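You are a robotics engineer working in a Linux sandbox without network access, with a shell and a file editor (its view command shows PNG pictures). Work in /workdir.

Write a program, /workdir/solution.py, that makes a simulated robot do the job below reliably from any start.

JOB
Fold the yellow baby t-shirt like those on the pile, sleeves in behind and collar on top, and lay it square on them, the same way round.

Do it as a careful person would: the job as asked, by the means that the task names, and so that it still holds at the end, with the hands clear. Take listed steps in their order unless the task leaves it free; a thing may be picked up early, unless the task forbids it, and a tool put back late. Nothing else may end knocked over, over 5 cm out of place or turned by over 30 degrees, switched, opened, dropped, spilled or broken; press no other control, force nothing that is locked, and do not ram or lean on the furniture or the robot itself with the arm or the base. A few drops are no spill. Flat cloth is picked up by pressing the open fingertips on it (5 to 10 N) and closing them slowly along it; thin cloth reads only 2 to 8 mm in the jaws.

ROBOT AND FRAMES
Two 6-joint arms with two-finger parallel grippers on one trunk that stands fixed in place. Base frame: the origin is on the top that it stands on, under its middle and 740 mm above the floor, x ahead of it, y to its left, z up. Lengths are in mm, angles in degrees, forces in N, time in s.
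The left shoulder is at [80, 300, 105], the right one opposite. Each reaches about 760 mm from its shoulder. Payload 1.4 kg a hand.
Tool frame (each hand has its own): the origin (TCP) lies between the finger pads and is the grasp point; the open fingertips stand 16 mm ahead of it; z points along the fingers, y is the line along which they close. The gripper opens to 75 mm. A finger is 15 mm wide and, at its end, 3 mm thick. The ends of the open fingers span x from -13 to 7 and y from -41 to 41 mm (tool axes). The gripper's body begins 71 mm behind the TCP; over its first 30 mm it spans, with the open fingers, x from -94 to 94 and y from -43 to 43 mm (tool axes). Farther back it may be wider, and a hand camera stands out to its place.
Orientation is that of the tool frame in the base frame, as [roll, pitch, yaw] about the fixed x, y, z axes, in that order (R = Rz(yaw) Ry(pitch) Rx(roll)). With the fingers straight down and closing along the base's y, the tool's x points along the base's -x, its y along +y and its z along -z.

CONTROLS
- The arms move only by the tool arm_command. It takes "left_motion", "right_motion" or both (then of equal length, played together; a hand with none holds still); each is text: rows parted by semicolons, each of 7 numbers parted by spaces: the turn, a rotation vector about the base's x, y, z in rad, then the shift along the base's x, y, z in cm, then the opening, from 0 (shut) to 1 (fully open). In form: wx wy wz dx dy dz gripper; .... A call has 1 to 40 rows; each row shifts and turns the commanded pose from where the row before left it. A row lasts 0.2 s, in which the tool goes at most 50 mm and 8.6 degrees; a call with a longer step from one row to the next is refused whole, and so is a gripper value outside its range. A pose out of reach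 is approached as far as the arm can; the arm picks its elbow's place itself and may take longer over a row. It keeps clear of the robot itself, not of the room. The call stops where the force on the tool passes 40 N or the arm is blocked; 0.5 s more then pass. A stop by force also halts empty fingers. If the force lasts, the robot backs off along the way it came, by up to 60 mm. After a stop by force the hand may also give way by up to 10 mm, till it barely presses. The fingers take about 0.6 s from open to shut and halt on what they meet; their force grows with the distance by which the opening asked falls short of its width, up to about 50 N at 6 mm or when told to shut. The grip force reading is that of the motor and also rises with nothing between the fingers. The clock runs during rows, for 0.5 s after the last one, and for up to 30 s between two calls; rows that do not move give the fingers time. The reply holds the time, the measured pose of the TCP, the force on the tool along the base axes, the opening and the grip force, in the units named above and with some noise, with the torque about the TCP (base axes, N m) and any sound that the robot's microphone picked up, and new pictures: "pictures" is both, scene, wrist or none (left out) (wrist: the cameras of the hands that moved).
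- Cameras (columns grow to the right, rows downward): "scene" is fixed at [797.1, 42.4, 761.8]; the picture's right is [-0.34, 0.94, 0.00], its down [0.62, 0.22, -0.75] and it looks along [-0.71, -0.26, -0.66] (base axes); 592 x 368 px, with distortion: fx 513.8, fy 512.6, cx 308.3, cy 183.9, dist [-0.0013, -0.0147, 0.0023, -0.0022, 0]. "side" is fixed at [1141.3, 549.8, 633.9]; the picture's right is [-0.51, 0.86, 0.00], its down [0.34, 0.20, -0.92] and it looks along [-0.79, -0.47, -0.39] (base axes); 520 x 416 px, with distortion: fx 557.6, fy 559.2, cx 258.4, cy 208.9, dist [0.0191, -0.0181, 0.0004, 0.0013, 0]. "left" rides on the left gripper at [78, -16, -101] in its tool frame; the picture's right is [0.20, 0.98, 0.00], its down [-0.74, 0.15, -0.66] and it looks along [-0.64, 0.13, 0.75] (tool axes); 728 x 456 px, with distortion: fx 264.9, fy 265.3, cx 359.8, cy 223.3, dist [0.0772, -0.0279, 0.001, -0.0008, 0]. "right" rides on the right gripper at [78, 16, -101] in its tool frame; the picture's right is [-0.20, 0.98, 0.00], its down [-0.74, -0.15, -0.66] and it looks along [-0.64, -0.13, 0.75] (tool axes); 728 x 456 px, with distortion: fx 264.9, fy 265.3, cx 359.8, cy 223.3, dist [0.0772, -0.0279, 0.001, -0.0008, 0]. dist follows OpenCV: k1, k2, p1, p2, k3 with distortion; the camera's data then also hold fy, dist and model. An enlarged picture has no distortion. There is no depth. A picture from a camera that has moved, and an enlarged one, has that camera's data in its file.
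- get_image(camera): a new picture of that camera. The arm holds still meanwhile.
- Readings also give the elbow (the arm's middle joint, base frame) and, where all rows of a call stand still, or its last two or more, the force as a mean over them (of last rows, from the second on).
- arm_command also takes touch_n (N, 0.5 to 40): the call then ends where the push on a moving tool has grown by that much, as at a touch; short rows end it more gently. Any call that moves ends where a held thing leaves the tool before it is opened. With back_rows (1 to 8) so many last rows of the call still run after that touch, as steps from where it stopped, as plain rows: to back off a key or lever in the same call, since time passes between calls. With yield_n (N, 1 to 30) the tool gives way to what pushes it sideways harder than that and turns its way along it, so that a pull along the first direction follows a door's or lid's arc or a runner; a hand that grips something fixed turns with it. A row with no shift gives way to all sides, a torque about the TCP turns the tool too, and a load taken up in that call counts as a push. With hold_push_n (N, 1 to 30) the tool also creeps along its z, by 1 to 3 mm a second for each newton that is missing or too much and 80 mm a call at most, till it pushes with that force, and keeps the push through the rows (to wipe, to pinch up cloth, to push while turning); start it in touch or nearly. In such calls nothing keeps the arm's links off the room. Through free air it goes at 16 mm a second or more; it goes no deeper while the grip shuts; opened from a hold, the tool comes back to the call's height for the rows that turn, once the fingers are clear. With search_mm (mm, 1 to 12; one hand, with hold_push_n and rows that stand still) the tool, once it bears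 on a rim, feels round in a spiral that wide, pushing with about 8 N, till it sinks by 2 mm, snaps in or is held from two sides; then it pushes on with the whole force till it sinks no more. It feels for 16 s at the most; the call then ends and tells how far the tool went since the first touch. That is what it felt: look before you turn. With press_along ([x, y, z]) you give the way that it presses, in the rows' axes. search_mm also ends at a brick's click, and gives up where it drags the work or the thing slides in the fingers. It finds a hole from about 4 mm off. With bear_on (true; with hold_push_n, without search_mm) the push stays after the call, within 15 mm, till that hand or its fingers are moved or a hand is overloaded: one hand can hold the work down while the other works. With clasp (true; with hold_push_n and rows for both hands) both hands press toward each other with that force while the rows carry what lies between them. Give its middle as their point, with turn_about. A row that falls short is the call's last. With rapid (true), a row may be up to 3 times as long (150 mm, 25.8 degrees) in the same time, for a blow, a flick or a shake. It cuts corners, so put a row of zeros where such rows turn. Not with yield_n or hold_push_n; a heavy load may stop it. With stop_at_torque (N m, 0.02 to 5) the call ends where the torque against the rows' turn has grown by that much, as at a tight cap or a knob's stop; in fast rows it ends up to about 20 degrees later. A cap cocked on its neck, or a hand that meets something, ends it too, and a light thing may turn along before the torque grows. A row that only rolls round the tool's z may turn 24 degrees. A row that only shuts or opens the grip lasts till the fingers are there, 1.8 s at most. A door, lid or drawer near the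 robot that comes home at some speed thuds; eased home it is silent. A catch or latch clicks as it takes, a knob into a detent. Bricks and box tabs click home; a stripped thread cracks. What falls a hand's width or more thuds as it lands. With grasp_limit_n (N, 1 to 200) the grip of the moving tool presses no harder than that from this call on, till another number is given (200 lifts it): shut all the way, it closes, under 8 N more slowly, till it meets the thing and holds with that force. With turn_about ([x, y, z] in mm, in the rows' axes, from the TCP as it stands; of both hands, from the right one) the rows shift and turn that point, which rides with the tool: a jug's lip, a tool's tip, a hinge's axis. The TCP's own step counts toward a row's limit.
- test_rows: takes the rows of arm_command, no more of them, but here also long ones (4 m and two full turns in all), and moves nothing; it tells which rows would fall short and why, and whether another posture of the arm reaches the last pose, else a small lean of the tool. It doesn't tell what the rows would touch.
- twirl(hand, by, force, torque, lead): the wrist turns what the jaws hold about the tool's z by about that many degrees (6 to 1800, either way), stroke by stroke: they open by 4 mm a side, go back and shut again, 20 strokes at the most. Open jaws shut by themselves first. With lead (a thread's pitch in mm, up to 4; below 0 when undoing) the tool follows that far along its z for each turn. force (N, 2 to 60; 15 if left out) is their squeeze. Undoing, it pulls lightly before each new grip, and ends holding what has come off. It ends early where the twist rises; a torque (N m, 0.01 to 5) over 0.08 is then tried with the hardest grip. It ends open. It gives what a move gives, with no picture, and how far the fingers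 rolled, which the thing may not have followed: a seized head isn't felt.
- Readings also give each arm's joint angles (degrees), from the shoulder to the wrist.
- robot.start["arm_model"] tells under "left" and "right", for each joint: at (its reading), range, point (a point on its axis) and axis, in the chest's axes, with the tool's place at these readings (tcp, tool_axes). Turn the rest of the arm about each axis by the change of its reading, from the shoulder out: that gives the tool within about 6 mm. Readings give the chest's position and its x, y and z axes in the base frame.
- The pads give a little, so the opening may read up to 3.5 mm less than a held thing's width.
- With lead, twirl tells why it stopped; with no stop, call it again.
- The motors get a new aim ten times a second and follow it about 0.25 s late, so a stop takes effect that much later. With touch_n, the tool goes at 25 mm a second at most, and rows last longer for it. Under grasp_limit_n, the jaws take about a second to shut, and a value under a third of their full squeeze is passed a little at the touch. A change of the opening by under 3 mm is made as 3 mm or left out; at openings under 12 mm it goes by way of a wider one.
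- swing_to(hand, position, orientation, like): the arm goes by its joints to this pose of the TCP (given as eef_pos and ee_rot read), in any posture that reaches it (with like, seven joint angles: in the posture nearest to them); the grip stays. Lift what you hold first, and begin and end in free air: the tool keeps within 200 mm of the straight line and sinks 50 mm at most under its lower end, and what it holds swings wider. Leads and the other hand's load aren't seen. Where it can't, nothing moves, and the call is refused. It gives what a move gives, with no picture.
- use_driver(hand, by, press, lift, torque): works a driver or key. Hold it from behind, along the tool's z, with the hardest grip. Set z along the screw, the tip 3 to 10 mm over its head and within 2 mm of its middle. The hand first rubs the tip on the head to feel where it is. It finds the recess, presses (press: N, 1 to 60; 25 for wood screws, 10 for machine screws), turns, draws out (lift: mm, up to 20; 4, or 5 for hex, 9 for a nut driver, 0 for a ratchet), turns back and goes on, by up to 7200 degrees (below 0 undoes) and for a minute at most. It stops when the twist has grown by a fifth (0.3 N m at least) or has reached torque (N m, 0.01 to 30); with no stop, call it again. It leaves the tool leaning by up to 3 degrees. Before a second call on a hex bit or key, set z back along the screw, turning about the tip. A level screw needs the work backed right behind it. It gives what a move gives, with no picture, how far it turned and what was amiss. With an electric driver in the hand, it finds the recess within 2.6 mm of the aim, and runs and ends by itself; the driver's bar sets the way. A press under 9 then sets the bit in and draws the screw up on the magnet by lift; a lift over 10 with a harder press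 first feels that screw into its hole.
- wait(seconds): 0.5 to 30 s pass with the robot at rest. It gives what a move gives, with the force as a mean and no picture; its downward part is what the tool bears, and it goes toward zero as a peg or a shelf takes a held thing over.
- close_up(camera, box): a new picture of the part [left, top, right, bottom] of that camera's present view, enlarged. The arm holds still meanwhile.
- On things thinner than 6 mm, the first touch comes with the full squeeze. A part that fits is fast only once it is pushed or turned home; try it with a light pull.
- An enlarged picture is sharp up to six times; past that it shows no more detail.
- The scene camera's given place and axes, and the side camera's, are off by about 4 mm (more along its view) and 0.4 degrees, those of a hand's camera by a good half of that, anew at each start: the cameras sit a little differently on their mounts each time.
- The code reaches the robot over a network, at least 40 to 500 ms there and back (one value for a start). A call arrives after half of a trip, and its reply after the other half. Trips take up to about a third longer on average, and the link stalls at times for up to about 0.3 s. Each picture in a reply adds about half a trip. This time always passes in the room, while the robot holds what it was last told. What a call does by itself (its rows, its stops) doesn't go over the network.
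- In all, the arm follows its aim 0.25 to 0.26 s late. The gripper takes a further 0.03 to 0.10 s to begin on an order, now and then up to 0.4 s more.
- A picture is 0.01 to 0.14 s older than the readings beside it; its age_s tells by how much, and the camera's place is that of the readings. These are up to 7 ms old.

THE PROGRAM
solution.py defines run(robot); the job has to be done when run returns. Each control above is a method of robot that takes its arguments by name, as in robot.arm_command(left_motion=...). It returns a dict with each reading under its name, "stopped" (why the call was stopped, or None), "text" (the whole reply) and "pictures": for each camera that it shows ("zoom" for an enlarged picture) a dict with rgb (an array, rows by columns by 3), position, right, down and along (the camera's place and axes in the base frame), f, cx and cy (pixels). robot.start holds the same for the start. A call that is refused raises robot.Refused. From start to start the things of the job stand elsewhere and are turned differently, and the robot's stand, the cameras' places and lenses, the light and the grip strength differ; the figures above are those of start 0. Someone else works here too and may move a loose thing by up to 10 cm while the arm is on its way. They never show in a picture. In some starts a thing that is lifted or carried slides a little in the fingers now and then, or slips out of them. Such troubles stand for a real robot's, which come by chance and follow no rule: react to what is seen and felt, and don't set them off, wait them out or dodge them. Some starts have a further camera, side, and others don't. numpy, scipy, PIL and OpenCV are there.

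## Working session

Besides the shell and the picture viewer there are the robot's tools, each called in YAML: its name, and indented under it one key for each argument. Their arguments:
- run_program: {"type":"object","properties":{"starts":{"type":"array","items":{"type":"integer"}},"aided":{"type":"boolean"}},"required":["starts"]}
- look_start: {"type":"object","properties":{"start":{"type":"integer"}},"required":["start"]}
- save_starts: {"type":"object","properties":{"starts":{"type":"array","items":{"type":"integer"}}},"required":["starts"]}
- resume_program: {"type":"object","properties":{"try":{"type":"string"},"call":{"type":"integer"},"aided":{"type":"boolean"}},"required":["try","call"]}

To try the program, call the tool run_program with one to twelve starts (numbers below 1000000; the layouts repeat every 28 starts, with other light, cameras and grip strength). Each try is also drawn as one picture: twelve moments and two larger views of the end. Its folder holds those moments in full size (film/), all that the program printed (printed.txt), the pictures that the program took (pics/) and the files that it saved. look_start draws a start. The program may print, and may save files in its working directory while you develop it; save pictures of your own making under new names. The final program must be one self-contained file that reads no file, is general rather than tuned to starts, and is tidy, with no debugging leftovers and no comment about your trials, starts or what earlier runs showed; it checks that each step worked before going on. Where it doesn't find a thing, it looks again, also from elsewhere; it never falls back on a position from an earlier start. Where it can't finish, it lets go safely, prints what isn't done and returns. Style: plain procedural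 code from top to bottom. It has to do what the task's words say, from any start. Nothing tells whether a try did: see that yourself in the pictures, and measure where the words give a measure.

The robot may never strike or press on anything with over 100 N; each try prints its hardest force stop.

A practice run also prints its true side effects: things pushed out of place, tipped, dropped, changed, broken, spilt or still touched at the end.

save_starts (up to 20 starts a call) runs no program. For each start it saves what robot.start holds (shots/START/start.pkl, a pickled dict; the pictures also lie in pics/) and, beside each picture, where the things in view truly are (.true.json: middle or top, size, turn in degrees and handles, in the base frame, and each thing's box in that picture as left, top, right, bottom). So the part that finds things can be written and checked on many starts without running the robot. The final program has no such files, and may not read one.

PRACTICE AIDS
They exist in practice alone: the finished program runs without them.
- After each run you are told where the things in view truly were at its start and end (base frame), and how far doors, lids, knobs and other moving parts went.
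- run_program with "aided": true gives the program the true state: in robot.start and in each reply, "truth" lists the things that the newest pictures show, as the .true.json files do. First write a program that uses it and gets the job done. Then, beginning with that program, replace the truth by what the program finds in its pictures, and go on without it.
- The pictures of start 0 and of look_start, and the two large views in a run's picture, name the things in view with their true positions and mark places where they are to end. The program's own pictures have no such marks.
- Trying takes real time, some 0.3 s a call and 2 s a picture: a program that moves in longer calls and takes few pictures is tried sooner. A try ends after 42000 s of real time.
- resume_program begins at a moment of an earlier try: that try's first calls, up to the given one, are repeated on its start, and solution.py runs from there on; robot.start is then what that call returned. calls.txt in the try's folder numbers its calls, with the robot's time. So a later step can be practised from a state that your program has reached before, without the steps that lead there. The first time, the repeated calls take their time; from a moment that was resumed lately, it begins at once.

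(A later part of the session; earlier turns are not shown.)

```bash
cd /workdir; cat src/act.py src/dbg.py src/main0.py
```

```text
# ---------------------------------------------------------------- planning a pinch and a carry

SCOOP = 0.2  # this tilt for each mm of cloth sets the outer finger on the table while the inner one is on the cloth
MOST_GRABS = 26
PINCH = 2  # the number of the stop at which the fingers close
# Releases, as steps of (back against the hand's tilt, up, share of that tilt, opening).
BRUSH_OFF = (0.0, 0.0, 1.0, 24.0), (8.0, 2.0, 1.0, 40.0), (18.0, 10.0, 0.6, 56.0), (8.0, 70.0, 0.6, 56.0)
SLIP_OFF = (0.0, 0.0, 1.0, 24.0), (0.0, 2.0, 1.0, 30.0), (7.0, 10.0, 1.0, 36.0), (35.0, 55.0, 1.0, 36.0)
LIFT_OFF = (0.0, 0.0, 1.0, 16.0), (0.0, 2.0, 1.0, 26.0), (3.0, 10.0, 1.0, 28.0), (15.0, 55.0, 0.7, 32.0)


def stop(xy, z, turn=0.0, tilt=(0.0, 0.0)):
    """A place of the fingertips, with the hand's turn since the pinch and its wished tilt."""
    return [xy[0], xy[1], z, turn, *tilt]


def floor_at(spot):
    return PILE_HEIGHT * (np.abs(into(state["pile"], spot)) < state["pile size"] / 2).all()


def action(spots, inwards, ways, release, opening=44.0, slack=25.0, thick=10.0, edge=True):
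    """A job for each spot: pinch there, closing along inward give or take slack, carry along the stops of way, and release.

    With edge the inner finger is set on the spot; without, the fingers close on it from the two sides.
    """
    stops = [np.array([stop(spot, floor_at(spot) + z) for spot in spots]) for z in (thick + 65.0, thick + 14.0, 0.0, 14.0)]
    marks = [PINCH]
    for goal in np.swapaxes(np.array(ways, float), 0, 1):
        count = max(length((goal - stops[-1])[:, :3]).max() / 110.0, np.abs(goal - stops[-1])[:, 3].max() / 25.0)
        stops += list(np.linspace(stops[-1], goal, int(count) + 2)[1:])
        marks.append(len(stops) - 1)
    openings = np.r_[opening * (np.arange(len(stops)) <= PINCH), [step[3] for step in release]]
    stops += [goal + [stop(-back * unit(tilt), rise, 0.0, (share - 1.0) * tilt) for tilt in goal[:, 4:]] for back, rise, share, _ in release]
    return [dict(number=i, spot=np.asarray(spots[i], float), end=goal[i, :2], inward=unit(inwards[i]), stops=own, marks=marks,
                 opening=opening, openings=openings, slack=slack, thick=thick, edge=edge) for i, own in enumerate(np.swapaxes(stops, 0, 1))]


def yaw_for(hand, job, sense):
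    way = bearing(hand, job["spot"])
    return way + wrap(heading(job["inward"]) - 90.0 * (sense + 1 - job["edge"]) - way)


def slant_of(sense, angles):
    yaw, lean, tilt = np.moveaxis(angles, -1, 0)
    return lean[..., None] * toward(yaw) + sense * tilt[..., None] * toward(yaw + 90.0)


def route_for(job, sense, angles):
    """A hand's places and axes for its (yaw, lean, tilt) at each stop."""
    axes = tool_axes(angles[..., 0], slant_of(sense, angles))
    places = tcp_for(job["stops"][:, :3], axes, job["openings"])
    places[..., :PINCH + 1, :2] -= sense * toward(angles[..., :PINCH + 1, 0] + 90.0) * job["edge"] * job["opening"] / 2.0
    return places, axes


def awkwardness(hand, job, sense, angles):
    stops, (yaw, lean, tilt) = job["stops"], np.moveaxis(angles, -1, 0)
    twist = yaw - stops[:, 3]
    steady = np.r_[0.3, 1.0, 1.5, 0.3, np.full(len(stops) - 5, 0.12)]
    return np.concatenate([0.02 * lean, 0.02 * tilt, 0.05 * lean[..., [PINCH]],
                           0.15 * ((slant_of(sense, angles) * unit(stops[:, 4:])).sum(-1) - length(stops[:, 4:])),
                           0.08 * (yaw[..., [PINCH]] - yaw_for(hand, job, sense)), 0.05 * (twist[..., -8:] - twist[..., [PINCH]]),
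                           *(steady * np.diff(angle) for angle in (twist, lean, tilt))], -1)


def planned(jobs, senses):
    """The plan for these jobs of the hands with the least awkward angles that leave the arms room, or None."""
    count = len(next(iter(jobs.values()))["stops"])
    if len(jobs) == 2 and unit((jobs["left"]["stops"] - jobs["right"]["stops"])[:, :2])[:, 1].min() < -0.75:
        return None
    start, free = np.zeros((2, count, len(jobs), 3))
    for i, (hand, job) in enumerate(jobs.items()):
        ways, yaw = bearing(hand, job["stops"]), yaw_for(hand, job, senses[i])
        if abs(yaw - ways[PINCH]) > 112.0 + job["slack"]:
            return None
        rolls = np.clip(yaw + job["stops"][:, 3] - ways, -100.0, 100.0)
        start[:, i], free[:, i] = np.c_[ways + rolls, 20.0 * toward(-rolls) * [1.0, senses[i]]], (100.0, 80.0, 80.0)
        start[PINCH, i], free[PINCH, i] = (yaw, 0.0, SCOOP * job["thick"] * job["edge"]), (job["slack"], 45.0, 0.1)

    def routes(x):
        return {hand: route_for(jobs[hand], senses[i], x.reshape(*x.shape[:-1], *start.shape)[..., i, :]) for i, hand in enumerate(jobs)}

    def room(x):
        own, balls = zip(*(room_for(hand, *route) for hand, route in routes(x).items()))
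        apart = gaps(*balls, *(arm_balls(hand, PARKED[hand]) for hand in HANDS if hand not in jobs))
        return np.concatenate([*own, (apart - APART) / 2.0], -1)

    def cramped(x):
        return 2.0 * np.maximum(0.0, 5.5 - room(x))

    def awkward(x):
        angles = x.reshape(*x.shape[:-1], *start.shape)
        return np.concatenate([awkwardness(hand, jobs[hand], senses[i], angles[..., i, :]) for i, hand in enumerate(jobs)], -1)

    def slopes(x):
        by_stop = cramped(x + 0.01 * np.tile(np.eye(start[0].size), count)) - cramped(x)
        return np.vstack([block_diag(*np.moveaxis(by_stop, 0, -1)), (awkward(x + 0.01 * np.eye(len(x))) - awkward(x)).T]) / 0.01

    fit = least_squares(lambda x: np.r_[cramped(x).ravel(), awkward(x)], start.ravel(), slopes,
                        ((start - free).ravel(), (start + free).ravel()), ftol=3e-3, max_nfev=40)
    note_why(list(jobs), senses, round(fit.cost), room(fit.x).min(1).round(), room(fit.x).argmin(1))
    for hand, (places, axes) in routes(fit.x).items():
        tips = places[PINCH] + (FINGERTIPS + np.outer(SIDES, [0.0, jobs[hand]["opening"] / 2, 0.0])) @ axes[PINCH].T
        if clear_of_things(tips).min() < 11.0 and not floor_at(jobs[hand]["spot"]):
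            return None
    return dict(cost=fit.cost, jobs=jobs, senses=senses, routes=routes(fit.x)) if room(fit.x).min() > 1.5 else None


def first_plan(actions, most=np.inf):
    """The best plan, with either hand in either job, for the first of these actions that has one; else None."""
    for jobs in actions:
        plans = [planned(dict(zip(hands, jobs)), senses) for hands in itertools.permutations(HANDS, len(jobs))
                 for senses in itertools.product(SIDES, repeat=len(jobs))]
        plans = [plan for plan in plans if plan and plan["cost"] < most]
        if plans:
            return min(plans, key=lambda plan: plan["cost"])
    return None


def replanned(plan, actions):
    """The plan for the first of these actions that the hands can do with the same grips; else None."""
    plans = (planned({hand: jobs[job["number"]] for hand, job in plan["jobs"].items()}, plan["senses"]) for jobs in actions)
    return next(filter(None, plans), None)


# ---------------------------------------------------------------- pinching and carrying

def holds(hand):
    return width(hand) > 1.0 and state["last"][hand + "_grip_force"] > 3.5


def let_go(hands):
    poses = {hand: pose(hand) for hand in hands}
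    move({hand: [(p + (rise + 22.0 * abs(axes[2, 1])) * UP, axes, 44.0) for rise in (0.0, 2.0, 30.0)] for hand, (p, axes) in poses.items()})


def pinch(jobs, routes, deeper):
    """Presses the open fingertips on the cloth and closes them along it."""
    def over(hand, shift):
        places, axes = routes[hand]
        return places[PINCH] + shift + at(deeper * jobs[hand]["inward"], 0.0), axes[PINCH], jobs[hand]["opening"]

    if not (move({hand: [over(hand, (job["thick"] + 14.0) * UP)] for hand, job in jobs.items()})
            and move({hand: [over(hand, at(0.8 * lag(hand), z)) for z in (14.0, 0.0)] for hand in jobs})):
        return
    rows = {}
    for hand, job in jobs.items():
        wide, count = job["opening"], round(job["opening"] / 12.0)
        along = at(routes[hand][1][PINCH, :, 1], 0.0)
        along *= 1.0 if along[:2] @ job["inward"] > 0 else -1.0
        rows[hand] = [(np.zeros(3), 0.5 * along * side, wide) for side in (-1, 1) * 2]
        rows[hand] += [(np.zeros(3), (0.45 * wide / count if job["edge"] and i < count else 1.2 * (-1) ** i) * along,
                        max(0.0, 1.0 - (i + 1) / count) * wide) for i in range(count + 1)]
    if not send(rows, hold_push_n=9.0, press_along=[0, 0, -1]):
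        move({hand: [(pose(hand)[0] + rise * UP, pose(hand)[1], 0.0) for rise in (1.0, 2.0, 3.0)] for hand in jobs})


def grab(plan, mask):
    """Goes over the plan's spots and, if the shirt still lies as in mask, pinches them; tells whether all hands hold."""
    jobs, routes = plan["jobs"], plan["routes"]
    keep(plan, mask)
    state["grabs"] += 1
    if state["grabs"] > MOST_GRABS:
        raise Failed("the shirt has not come out neatly folded, after many tries")
    goals = {hand: joints_for(hand, places[0], axes[0])[0] for hand, (places, axes) in routes.items()}
    cameras = views_from({**PARKED, **goals}, max(job["opening"] for job in jobs.values()))
    height = floor_at(points_of(mask).mean(0)) + 0.6 * max(job["thick"] for job in jobs.values())
    state["moved"] = has_moved(mask, cameras, height) and not state.get("moved")
    if state["moved"]:
        say("MOVED")
        return False
    for deeper in (0.0, 5.0, -3.0):
        pinch(jobs, routes, deeper)
        jobs = {hand: job for hand, job in jobs.items() if not holds(hand)}
        if not jobs:
            return True
        say("MISSED", *jobs)
        let_go(jobs)
    let_go(routes)
    return False


def stops_of(plan, first, last):
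    """The numbers of the stops that lead from one stop of the action's way to another; 0 is the pinch."""
    marks = next(iter(plan["jobs"].values()))["marks"]
    return list(range(marks[first] + 1, marks[last] + 1))


def paths_of(plan, numbers):
    return {hand: [(places[i], axes[i], plan["jobs"][hand]["openings"][i]) for i in numbers] for hand, (places, axes) in plan["routes"].items()}


def carry(plan, first=0, last=-1):
    """Carries the cloth along a part of the way, also if some of it slips out; tells whether all hands still hold it."""
    routes, numbers = plan["routes"], stops_of(plan, first, last)
    for attempt in range(4):
        if not numbers or move(paths_of(plan, numbers)):
            return all(map(holds, routes))
        nearest = np.argmin(sum(length(places[numbers] - pose(hand)[0]) for hand, (places, _) in routes.items()))
        numbers = numbers[nearest + 1:]
    return False


def finish(plan, first=0):
    """Carries the cloth to the end of the way and lets go; tells whether it was held till then."""
    held = carry(plan, first)
    if not move(paths_of(plan, range(-4, 0))):
        let_go(plan["routes"])
    say("  held", held)
    return held

import time, pickle, json, traceback
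np.set_printoptions(precision=0, suppress=True, linewidth=200)
T0 = time.time()
def say(*a):
    with open('log.txt', 'a') as f: print(*[round(float(x), 2) if isinstance(x, (float, np.floating)) else x for x in a], file=f)
def log(rows, options, r):
    s = ' | '.join('%s %s lag%s F%s w%.1f/%d' % (h[0], np.round(pose(h)[0] + pose(h)[1] @ FINGERTIPS).astype(int), np.round(lag(h)).astype(int), np.round(r[h + '_wrist_force']).astype(int), width(h), r[h + '_grip_force']) for h in rows)
    keys = tuple(k + ':' for k in r if 'reach' not in k and 'sound' not in k) + ('left joints allow', 'right joints allow')
    extra = [l for l in r['text'].split('\n') if l.strip() and not l.startswith(keys)]
    say('  t%.1f real%.0f n%d %s %s %s' % (r['time_s'], time.time() - T0, len(next(iter(rows.values()))), s, 'PUSH' * ('hold_push_n' in options), ('!! ' + ' '.join(extra)[:300]) * bool(extra)))
    note(r)
def note(r):
    for t in r.get('truth', []) or []:
        if t['name'] == 'baby t-shirt': state['truth'] = t
def note_why(*a): state['why'] = state.get('why', [])[-30:] + [a]
def why():
    for w in state.pop('why', []): say('WHY', *w)
def merged(cameras):
    out = np.zeros(CELLS + (3,))
    for c in cameras[::-1]:
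        rgb, seen = top_view(c); out[seen] = rgb[seen]
    out[(state['clear'] > 1) & (state['clear'] < 2.5)] = (0, 2, 2)
    return out
def shown(rgb, mask=None, marks=()):
    im = np.clip(rgb * 125, 0, 255).astype(np.uint8).copy()
    if mask is not None: im[mask & ~grown(mask, -1)] = (255, 0, 255)
    for k, m in enumerate(marks):
        c = cell(m); cv2.circle(im, (int(c[1]), int(c[0])), 5, [(255, 0, 0), (0, 0, 255), (0, 255, 0), (0, 255, 255), (255, 255, 255), (0, 0, 0)][k % 6], -1)
    (x0, y0), (x1, y1) = cell([60, -440]), cell([540, 240])
    return im[x0:x1, y0:y1][::-1, ::-1]
def keep_views(tag, cameras, **more):
    n = state['kept'] = state.get('kept', 0) + 1; name = 'top%02d_%s' % (n, tag)
    pickle.dump(dict(cameras=cameras, state={k: v for k, v in state.items() if k not in ('robot', 'last', 'why', 'cameras', 'clear')}, taken=np.packbits(state['clear'] < 1), time=state['last']['time_s'], **more), open(name + '.pkl', 'wb'))
    return name
def keep_cameras(cameras): state['cameras'] = cameras
def keep(plan, mask):
    tag = traceback.extract_stack()[-3].name if plan else 'end'; jobs = [plan['jobs'][h] for h in HANDS if h in plan['jobs']] if plan else []
    name = keep_views(tag, state['cameras'], plan=plan)
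    cv2.imwrite(name + '.png', shown(merged(state['cameras']), mask, [j['spot'] for j in jobs] + [j['end'] for j in jobs])[:, :, ::-1])
    t = state.get('truth')
    say('KEPT', name, 't', state['last']['time_s'], 'area', int(mask.sum()), 'cost', plan and round(plan['cost']), t and [np.round(t[k]).astype(int).tolist() for k in ('own_corners', 'neck', 'top_z')] or '')
def zoom(point, size, cam='side'):
    if cam not in state['robot'].start['pictures'] and state['robot'].start['time_s'] < 1: cam = 'scene'
    c = look(cam); u, v = project(c, point); r = size / 2 * c['lens'][0, 0] / length(point - c['position']); h, w = c['rgb'].shape[:2]
    u, v = np.clip(u, r * 1.25, w - r * 1.25), np.clip(v, r, h - r)
    return state['robot'].close_up(camera=cam, box=[int(u - r * 1.25), int(v - r), int(u + r * 1.25), int(v + r)])


def run(robot):
    begin(robot)
    try:
        if not (calibrate() or calibrate()):
            raise Failed("the hands' cameras cannot be calibrated on the arms' base plates")
        find_table()
        while True:
            packet = fold(*flatten())
            if packet and stack(*packet):
                print("The t-shirt lies folded on the pile.")
                break
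    except Failed as failure:
        for hand in filter(holds, HANDS):
            let_go([hand])
        print("Not done:", failure)
    say("END", state["grabs"], int(time.time() - T0))
```

```bash
cd /workdir; cat src/fold.py
```

```text
# ---------------------------------------------------------------- looking

SURVEY = {"left": np.array([-27.0, 7.0, 33.0, 88.0, -30.0, -105.0]),
          "right": np.array([-6.0, -9.0, 63.0, 88.0, 52.0, 88.0])}
ASIDE = {"left": np.array([27.0, -32.0, 73.0, 92.0, -24.0, -105.0]),
         "right": np.array([-27.0, -19.0, 62.0, 92.0, -36.0, -105.0])}


def find_table():
    """Notes the table's grey in each hand's camera, and how far ahead it ends."""
    cameras = views_from(SURVEY)
    state["edge"] = min(map(table_edge, cameras))
    state["farthest"] += 150.0 * (state["edge"] < FARTHEST)
    state["grey"] = {camera["hand"]: camera["grey"] for camera in cameras}
    say("EDGE", list(map(table_edge, cameras)))


def find_things(height=8.0):
    """Notes where the pile and the basket stand; gives the cameras that have looked, and the shirt's cells."""
    for further in ([], [PARKED], [PARKED]):
        cameras, found = [], []
        for postures in (*further, ASIDE, SURVEY):
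            views = views_from(postures) + ([look("scene")] if postures is PARKED else [])
            found += [(length(pile[0][0] - view["position"][:2]), pile) for view, pile in zip(views, map(pile_in, views)) if pile]
            cameras = views + cameras
        if found:
            state["pile"], state["pile size"] = min(found, key=lambda sight: sight[0])[1]
            say("  pile", state["pile"][0], heading(state["pile"][1][0]), state["pile size"])
        mask = shirt_mask(cameras, height)
        keep_cameras(cameras)
        if "pile" in state and mask.sum() > 6000:
            pile = box(state["pile"], *np.outer(state["pile size"] - 30.0, (-0.5, 0.5)))
            state["clear"] = np.minimum(distance_to(pile) - 15.0, distance_to(np.any(list(map(basket_cells, cameras[2:4])), 0))).clip(0.0)
            return cameras, mask
    raise Failed("the yellow t-shirt is not to be seen" if "pile" in state else "the pile of folded shirts is not to be seen")


def lane(half):
    """The y about which something of this half width lies clear of pile and basket, and in reach of both hands."""
    taken = points_of(state["clear"] < 1.0)[:, 1]
    return np.clip(np.min(taken[taken > 0.0], initial=300.0) - 25.0 - half, -140.0, -50.0)


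# ---------------------------------------------------------------- spreading the shirt out

def laying(spots, inwards, wide, apart, hang, end, line, run, **grip):
    """Lifts the shirt till it hangs, turns the spots' line, and draws it down over the length run to the frame end."""
    middle = np.mean(spots, 0)
    turn = wrap(line - heading(spots[0] - spots[-1])) * (len(spots) - 1)
    hub = out_of(end, (np.clip(into(end, middle)[0], 130.0, 200.0), 0.0))
    close, low = length(spots[0] - spots[-1]), min(hang, run - 20.0)
    way = [(0.85 * middle + 0.15 * hub, 80.0, 0.0, close, 0.0), ((middle + hub) / 2, 0.85 * hang, 0.4, close, 0.0),
           (hub, hang + 30.0, 1.0, close, 0.0), (hub, hang + 30.0, 1.0, wide, 0.0)]
    way += [(out_of(end, (u, 0.0)), z, 1.0, apart, tilt) for u, z, tilt in (
        (run, hang + 15.0, 0.0), (0.75 * run, low - 40.0, 0.0), (40.0, 25.0, 10.0), (0.0, 14.0, 15.0))]
    return action(spots, inwards, [[stop(xy + gap / 2 * toward(heading(spot - middle) + share * turn), z, share * turn, tilt * end[1][0])
                                    for xy, z, share, gap, tilt in way] for spot in spots], BRUSH_OFF, **grip)


def aside():
    """Where a lay across the table ends, clear of the pile."""
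    return frame_at((min(state["edge"] - 135.0, 310.0), lane(0.0) + 50.0), -90.0)


def spreadings(corners, edge, run, apart=None):
    """Ways to lay the shirt across the table by one corner, or toward the robot by two that are held that far apart."""
    spots, inwards = [point + (26.0 if edge else 14.0) * inward for point, inward, _ in corners], [inward for _, inward, _ in corners]
    if len(corners) == 1:
        ways = [(0.0, 0.0, 385.0, aside(), 0.0, run)]
    else:
        wide, spans = (apart, (apart, 0.88 * apart, 0.75 * apart)) if apart else (410.0, (330.0,))
        lines = sorted((90.0, -90.0), key=lambda line: abs(wrap(line - heading(spots[0] - spots[1]))))
        ways = [(wide, gap, 250.0 if wide > 300.0 else 290.0, frame_at((x, lane(gap / 2 + 40.0)), 0.0), line, 520.0 - x)
                for gap in spans for x in (190.0, 205.0, 230.0) for line in lines]
    return (laying(spots, inwards, *way, slack=45.0 if edge else 90.0, thick=28.0, edge=edge) for way in ways)


def span():
    left, right = (p + axes @ FINGERTIPS for p, axes in map(pose, HANDS))
    return length(left - right)


def spread(mask):
    """Opens the shirt out: by two corners if they lie far apart, else by the one that hung lowest the last time."""
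    held = state["held"] or [points_of(mask).mean(0)]
    corners = corners_of(mask & box(frame_at((0, 0), 0), (0, state["edge"]), (-900, 900)))

    def farthest_from(places):
        return sorted(corners, key=lambda corner: 0.8 * max(corner[2], 70.0) - length(corner[0] - places).min())

    least = 240.0 if mask.sum() > 50000 else state["least"]
    pairs = [(first, second) for first in farthest_from(held)[:2] for second in farthest_from([first[0]])
             if length(first[0] - held).min() > 70.0 and length(first[0] - second[0]) > least]
    for run, chosen, edge in itertools.product((430.0, 250.0), pairs + list(zip(farthest_from(held))), (True, False)):
        plan = first_plan(spreadings(chosen, edge, run))
        if plan:
            break
    else:
        raise Failed("no corner of the shirt is in reach")
    say("SPREAD", [(c[0].round(), round(c[2])) for c in chosen], round(length(chosen[0][0] - chosen[-1][0])), edge)
    state["least"] = min(state["least"] - 20.0, 335.0) if len(chosen) == 1 else np.inf
    state["held"] = [point for point, _, _ in chosen]
    if not grab(plan, mask):
        return
    if len(chosen) == 2 and carry(plan, 0, 3):
        move(paths_of(plan, stops_of(plan, 3, 4)), speed=8.0, touch_n=6.0)
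        say("  span", round(span()))
        plan = replanned(plan, spreadings(chosen, edge, run, span() - 14.0))
        if span() > 320.0:
            state["least"] = 200.0
    if not plan:
        let_go(HANDS)
        return
    finish(plan, 4 * (len(chosen) - 1))
    state["held"] = [job["end"] for job in plan["jobs"].values()]


def folding_place():
    """Where the hem is to lie: the body beside the pile, and the sleeve beyond it."""
    return frame_at((np.clip(state["pile"][0][0] - 115.0, 135.0, 200.0), max(lane(HALF_WIDTH + 12.0), -80.0)), 0.0)


def lay_by_hem(mask, hem, face_up):
    """Lays the shirt face down at the folding place or, where that needs too great a turn, part of the way round.

    Tells whether it was laid at the folding place.
    """
    spots = []
    for side in SIDES[::-1] if face_up else SIDES:
        v = side * (edge_at(mask, hem, 24.0, side) - 24.0)
        spots.append(out_of(hem, (extent(mask, hem, 0, v)[0] + 22.0, v)))
    apart, inwards, place = length(spots[0] - spots[1]) + 2.0, [hem[1][0]] * 2, folding_place()
    end = out_of(place, (18.0, 0.0)), place[1]
    plan = direct = first_plan(laying(spots, inwards, apart, apart, 303.0, end, 90.0, run, slack=45.0) for run in (368.0, 340.0))
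    plan = plan or first_plan(laying(spots, inwards, apart, apart, 303.0, aside(), 0.0, run, slack=45.0) for run in (340.0, 290.0, 240.0, 190.0))
    say("HEM", hem[0], round(heading(hem[1][0])), "up" * int(face_up), "direct" if direct else "turn" if plan else "none")
    if not plan:
        spread(mask)
    elif grab(plan, mask):
        finish(plan)
        state["held"] = [job["end"] for job in plan["jobs"].values()]
    return bool(direct)


def flat_frame(mask, hem):
    """The frame of the shirt if it lies flat with its sleeves out and its collar ahead, else None."""
    rows = np.array([30.0, 70.0, 110.0, 150.0])
    edges = np.array([extent(mask, hem, 1, u) for u in rows])
    slope, start = np.polyfit(rows, edges.mean(1), 1)
    frame = frame_at(out_of(hem, (0.0, start + 30.0 * slope)), heading(hem[1][0]) + np.degrees(slope) / 2)
    ends = [out_of(frame, (extent(mask, frame, 0, v)[1], v)) for v in (-85.0, -42.0, 0.0, 42.0, 85.0)]
    short = [(u - into(frame, end)[0]) * (end[0] < state["edge"] - 12.0) for u, end in zip((304, 325, 315, 325, 304), ends)]
    sleeves = [(side * into(frame, points_of(mask))[:, 1]).max() for side in SIDES]
    say("  flat?", frame[0], round(heading(frame[1][0])), "widths", np.ptp(edges, axis=1), "short", np.array(short), "sleeves", np.array(sleeves))
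    flat = np.ptp(edges, axis=1).min() > 2 * HALF_WIDTH - 22.0 and max(short) < 22.0 and min(sleeves) > 142.0
    return frame if flat and abs(heading(frame[1][0])) < 30.0 else None


def flatten():
    """Works on the shirt till it lies flat and face down; gives its cells and its frame."""
    lays = 0
    while True:
        cameras, mask = find_things()
        hem, face_up = hem_in(mask, state["held"]), shows_print(cameras, mask)
        frame = hem and not face_up and flat_frame(mask, hem)
        if frame and all(side_plan(mask, frame, side) for side in SIDES):
            return mask, frame
        if hem and lays < 6:
            lays += 1 + 2 * lay_by_hem(mask, hem, face_up)
        else:
            spread(mask)
            lays = 0


# ---------------------------------------------------------------- folding and stacking

PACKET = np.array([172.0, 154.0])  # the length and width to which the shirt is folded
ROWS = {"body": np.array([20.0, 60.0, 100.0]), "sleeve": np.array([150.0, 195.0, 240.0, 280.0])}


def edges_of(mask, frame, side, parts=ROWS):
    return np.array([edge_at(mask, frame, u, side) for part in parts for u in ROWS[part]])


def followed(frame, before, after, side):
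    """The shirt's frame after a step that has left this side's edge as it was."""
    ahead = extent(after, frame, 0, 35.0 * side)[0] - extent(before, frame, 0, 35.0 * side)[0]
    rows = np.linspace(30.0, 170.0, 6)
    slope, start = np.polyfit(rows, [side * (edge_at(after, frame, u + ahead, side) - edge_at(before, frame, u, side)) for u in rows], 1)
    return frame_at(out_of(frame, (ahead, start)), heading(frame[1][0]) + np.degrees(slope))


def side_folds(mask, frame, side, parts):
    """Ways to turn these parts of one side onto the back."""
    points = into(frame, points_of(mask)) * [1.0, side]
    points = points[points[:, 0] > 170.0]
    cuff = min(points[points[:, 1] > points[:, 1].max() - 30.0, 0].mean() + 14.0, 256.0)
    out, crease = side * frame[1][1], PACKET[1] / 2 + 25.0
    for low, opening in itertools.product((26.0, 45.0), (44.0, 32.0)):
        near, far = (edge_at(mask, frame, u, side) - 22.0 for u in (low, cuff))
        arm, end = far - crease, PACKET[1] + 15.0 - near
        spots = {"body": (low, side * near), "sleeve": (cuff, side * far)}
        arches = {"body": [(near - 6, 25, 0), (near - 14, 38, 0), (end + 12, 46, 0), (end - 1, 44, 10), (end - 8, 33, 25), (end, 14, 35)],
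                  "sleeve": [(far - 4, 25, 0), (far - 0.35 * arm, 0.75 * arm + 10, 0), (crease + 5, arm + 15, 0),
                             (crease - 0.45 * arm, 0.85 * arm + 15, 10), (crease - arm + 4, 42, 25), (crease - arm + 2, 20, 35)]}
        ways = [[stop(out_of(frame, (spots[part][0] - 2.0 * i * (part == "sleeve"), side * v)), z, 0.0, tilt * out)
                 for i, (v, z, tilt) in enumerate(arches[part])] for part in parts]
        yield action(out_of(frame, [spots[part] for part in parts]), [-out, -out], ways, LIFT_OFF, opening, slack=30.0)


def side_plan(mask, frame, side):
    """The plan that folds what stands out on this side, with two hands or else a part at a time; None if nothing does."""
    parts = [part for part in ROWS if edges_of(mask, frame, side, [part]).max() > PACKET[1] / 2 + 28.0]
    return parts and (first_plan(side_folds(mask, frame, side, parts), 90.0) or first_plan(side_folds(mask, frame, side, parts[-1:])))


def half_folds(mask, frame):
    """Ways to turn the hem of the narrowed shirt over onto its shoulders."""
    hem, chest = extent(mask, frame, 1, 28.0), extent(mask, frame, 1, 250.0)
    for inset in (24.0, 17.0, 11.0):
        spots, ways = [], []
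        for v in hem + [inset, -inset]:
            start, end = extent(mask, frame, 0, v)[0] + 24.0, 2 * (SHIRT_LENGTH - PACKET[0]) - 46.0
            spots.append(out_of(frame, (start, v)))
            arch = [(0.02, 0.2, 0.0), (0.14, 0.4, 0.0), (0.5, 0.47, 5.0), (0.78, 0.39, 15.0), (0.94, 0.26, 25.0), (1.0, 0.13, 35.0)]
            ways.append([stop(out_of(frame, (start + share * (end - start), v + share * (chest - hem).mean())),
                              rise * (end - start), 0.0, -tilt * frame[1][0]) for share, rise, tilt in arch])
        yield action(spots, [frame[1][0]] * 2, ways, LIFT_OFF, opening=48.0, slack=35.0, thick=18.0)


def fold(mask, frame):
    """Folds the flat shirt into a packet that lies face down; gives its cells and frame, or None if a fold went wrong."""
    for side in SIDES:
        for attempt in range(4):
            plan = side_plan(mask, frame, side)
            if not plan:
                break
            say("SIDE", side, len(plan["jobs"]))
            if grab(plan, mask):
                finish(plan)
            before, mask = mask, find_things(9.0)[1]
            frame = followed(frame, before, mask, -side)
            say("  edges", frame[0], round(heading(frame[1][0]), 1), edges_of(mask, frame, 1.0), edges_of(mask, frame, -1.0))
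        if np.abs(edges_of(mask, frame, side) - PACKET[1] / 2).max() > 22.0:
            return None
    for attempt in range(3):
        plan = first_plan(half_folds(mask, frame))
        say("HALF")
        if plan and grab(plan, mask):
            finish(plan)
            return find_things(18.0)[1], frame
        before, mask = mask, find_things(9.0)[1]
        frame = followed(frame, before, mask, 1.0)
    return None


def packet_in(mask, way):
    """The frame in the middle of a packet's closed end that points about this way, its length and width, and how well it fills them."""
    middle, _, turn = cv2.minAreaRect(points_of(mask).astype(np.float32))
    frame = frame_at(middle, turn + 90.0 * np.round(wrap(way - turn) / 90.0))
    frame = fitted_box(2.0 * mask - 1.0, np.sqrt(12.0) * into(frame, points_of(mask)).std(0), frame)
    size = np.ptp(np.percentile(into(frame, points_of(mask)), [0.2, 99.8], axis=0), axis=0)
    return (out_of(frame, (extent(mask, frame, 0, 0.0)[0], 0.0)), frame[1]), size, mask.sum() / size.prod()


def turnings(mask, packet, long, goal, over):
    """Ways to lift a packet by the corners of its closed end and to lay it, turned over or not, with its collar ahead in goal."""
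    turn = wrap(heading(goal[1][0]) - heading(packet[1][0]) + 180.0 * over)
    corners = extent(mask, packet, 1, 35.0) + [24.0, -24.0]
    spots = out_of(packet, [(extent(mask, packet, 0, v)[0] + 32.0, v) for v in corners])
    floor, end, high = floor_at(goal[0]), 40.0 - long / 2, long + 28.0
    for hover in (95.0, 80.0, 65.0, 50.0, 35.0):
        short = max(70.0 - hover, 0.0)
        way = [(out_of(packet, (u, corners.mean())), floor_at(spots[0]) + z, 0.0, 0.0) for u, z in ((35.0, 100.0), (85.0, high + 10.0))]
        way += [(out_of(goal, (a, 0.0)), floor + z, turn, tilt) for a, z, tilt in (
            (hover, high, 0.0), (0.7 * hover, high - 45.0, 0.0), (end + 62.0 - short, 92.0, 10.0),
            (end + 22.0 - 0.7 * short, 52.0, 25.0), (end - 0.4 * short, 26.0, 35.0))]
        ways = [[stop(xy + v * toward(heading(packet[1][1]) + turned), z, turned, tilt * goal[1][0]) for xy, z, turned, tilt in way]
                for v in corners - corners.mean()]
        yield action(spots, [packet[1][0]] * 2, ways, SLIP_OFF, opening=56.0, slack=8.0, thick=30.0)


def haulings(packet, long, goal):
    """Ways for one hand to draw a packet by its closed end, like a trailer, round a bow and then straight up onto the pile."""
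    shares, tongue = np.linspace(0.0, 1.0, 13), 100.0
    for straight in (230.0, 200.0, 170.0):
        tails = [out_of(packet, (32.0 + tongue, 0.0)), out_of(goal, (straight, 0.0))]
        bow = CubicHermiteSpline([0.0, 1.0], tails, -length(tails[1] - tails[0]) * np.array([packet[1][0], goal[1][0]]))
        places = bow(shares) + tongue * unit(bow(shares, 1))
        turns = np.unwrap(wrap(heading(-bow(shares, 1)) - heading(packet[1][0])), period=360.0)
        heights = np.interp(length(places - goal[0]), (170.0, 260.0), (PILE_HEIGHT + 45.0, 35.0))
        way = [*map(stop, places, heights, turns)] + [stop(out_of(goal, (a - long / 2, 0.0)), PILE_HEIGHT + z, turns[-1], tilt * goal[1][0])
                                                      for a, z, tilt in ((80.0, 42.0, 15.0), (34.0, 26.0, 30.0))]
        yield action(places[:1], [packet[1][0]], [way], SLIP_OFF, opening=56.0, slack=8.0, thick=30.0)


def pile_has_moved():
    """Looks at what shows of the pile, and notes its new place if that differs."""
    views = [pile_cells(look(name)) for name in ("scene", *HANDS)]
    votes = sum(weight * (2.0 * found - seen) for weight, (found, seen) in zip((0.3, 1.0, 1.0), views))
    pile = fitted_box(votes, state["pile size"], state["pile"], 15.0)
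    say("  pile now", pile[0], heading(pile[1][0]), [int(found.sum()) for found, _ in views])
    moved = length(pile[0] - state["pile"][0]) > 15.0
    if moved:
        state["pile"] = pile
    return moved


def stack(mask, frame):
    """Brings the packet, which lies face down, onto the pile; tells whether it ends there neat and square, with its collar on top."""
    packet, size, fill = packet_in(mask, heading(frame[1][0]))
    long, face_down = max(size[0], SHIRT_LENGTH - 4.0 - into(frame, packet[0])[0]), True
    for attempt in range(6):
        say("PACKET", packet[0], heading(packet[1][0]), size, long, fill)
        if fill < 0.8 or np.abs(size - PACKET).max() > 32.0:
            return False
        plan = direct = first_plan(turnings(mask, packet, long, state["pile"], face_down))
        if not plan and face_down:
            plan = first_plan(turnings(mask, packet, long, frame_at((300.0, lane(110.0)), 165.0), True))
        elif not plan:
            plan = first_plan(haulings(packet, long, state["pile"]))
        if not plan:
            say("NO STACK PLAN")
            return False
        way, place = heading(packet[1][0]), packet[0]
        if grab(plan, mask):
            if direct and carry(plan, 0, 3) and pile_has_moved():
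                plan = replanned(plan, turnings(mask, packet, long, state["pile"], face_down)) or plan
                move(paths_of(plan, stops_of(plan, 2, 3)[-1:]))
            finish(plan, 3 * bool(direct))
            job = next(iter(plan["jobs"].values()))
            way, place, face_down = way + job["stops"][-1, 3] + 180.0 * face_down, job["end"], False
        floor = floor_at(place + 50.0 * toward(way))
        cameras, mask = find_things(floor + 18.0)
        packet, size, fill = packet_in(mask, way)
        if not face_down:
            long = size[0]
            collar, clear = collar_in(cameras, mask, floor + 25.0, [heading(packet[1][0])])
            edges = np.percentile(into(state["pile"], points_of(mask)), [0.2, 99.8], axis=0)
            askew = wrap(heading(packet[1][0]) - heading(state["pile"][1][0]))
            say("RESULT", edges.T.ravel(), "turn", askew, size, fill, "collar", into(packet, collar[0]), clear)
            keep(None, mask)
            zoom(at(points_of(mask).mean(0), floor + 10), 200)
            if clear < 0.72 or abs(into(packet, collar[0])[1]) > 22.0:
                return False
            if fill > 0.85 and abs(askew) < 9.0 and np.abs(edges - np.outer((-0.5, 0.5), PACKET)).max() < 18.0:
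                return True
    return False
```

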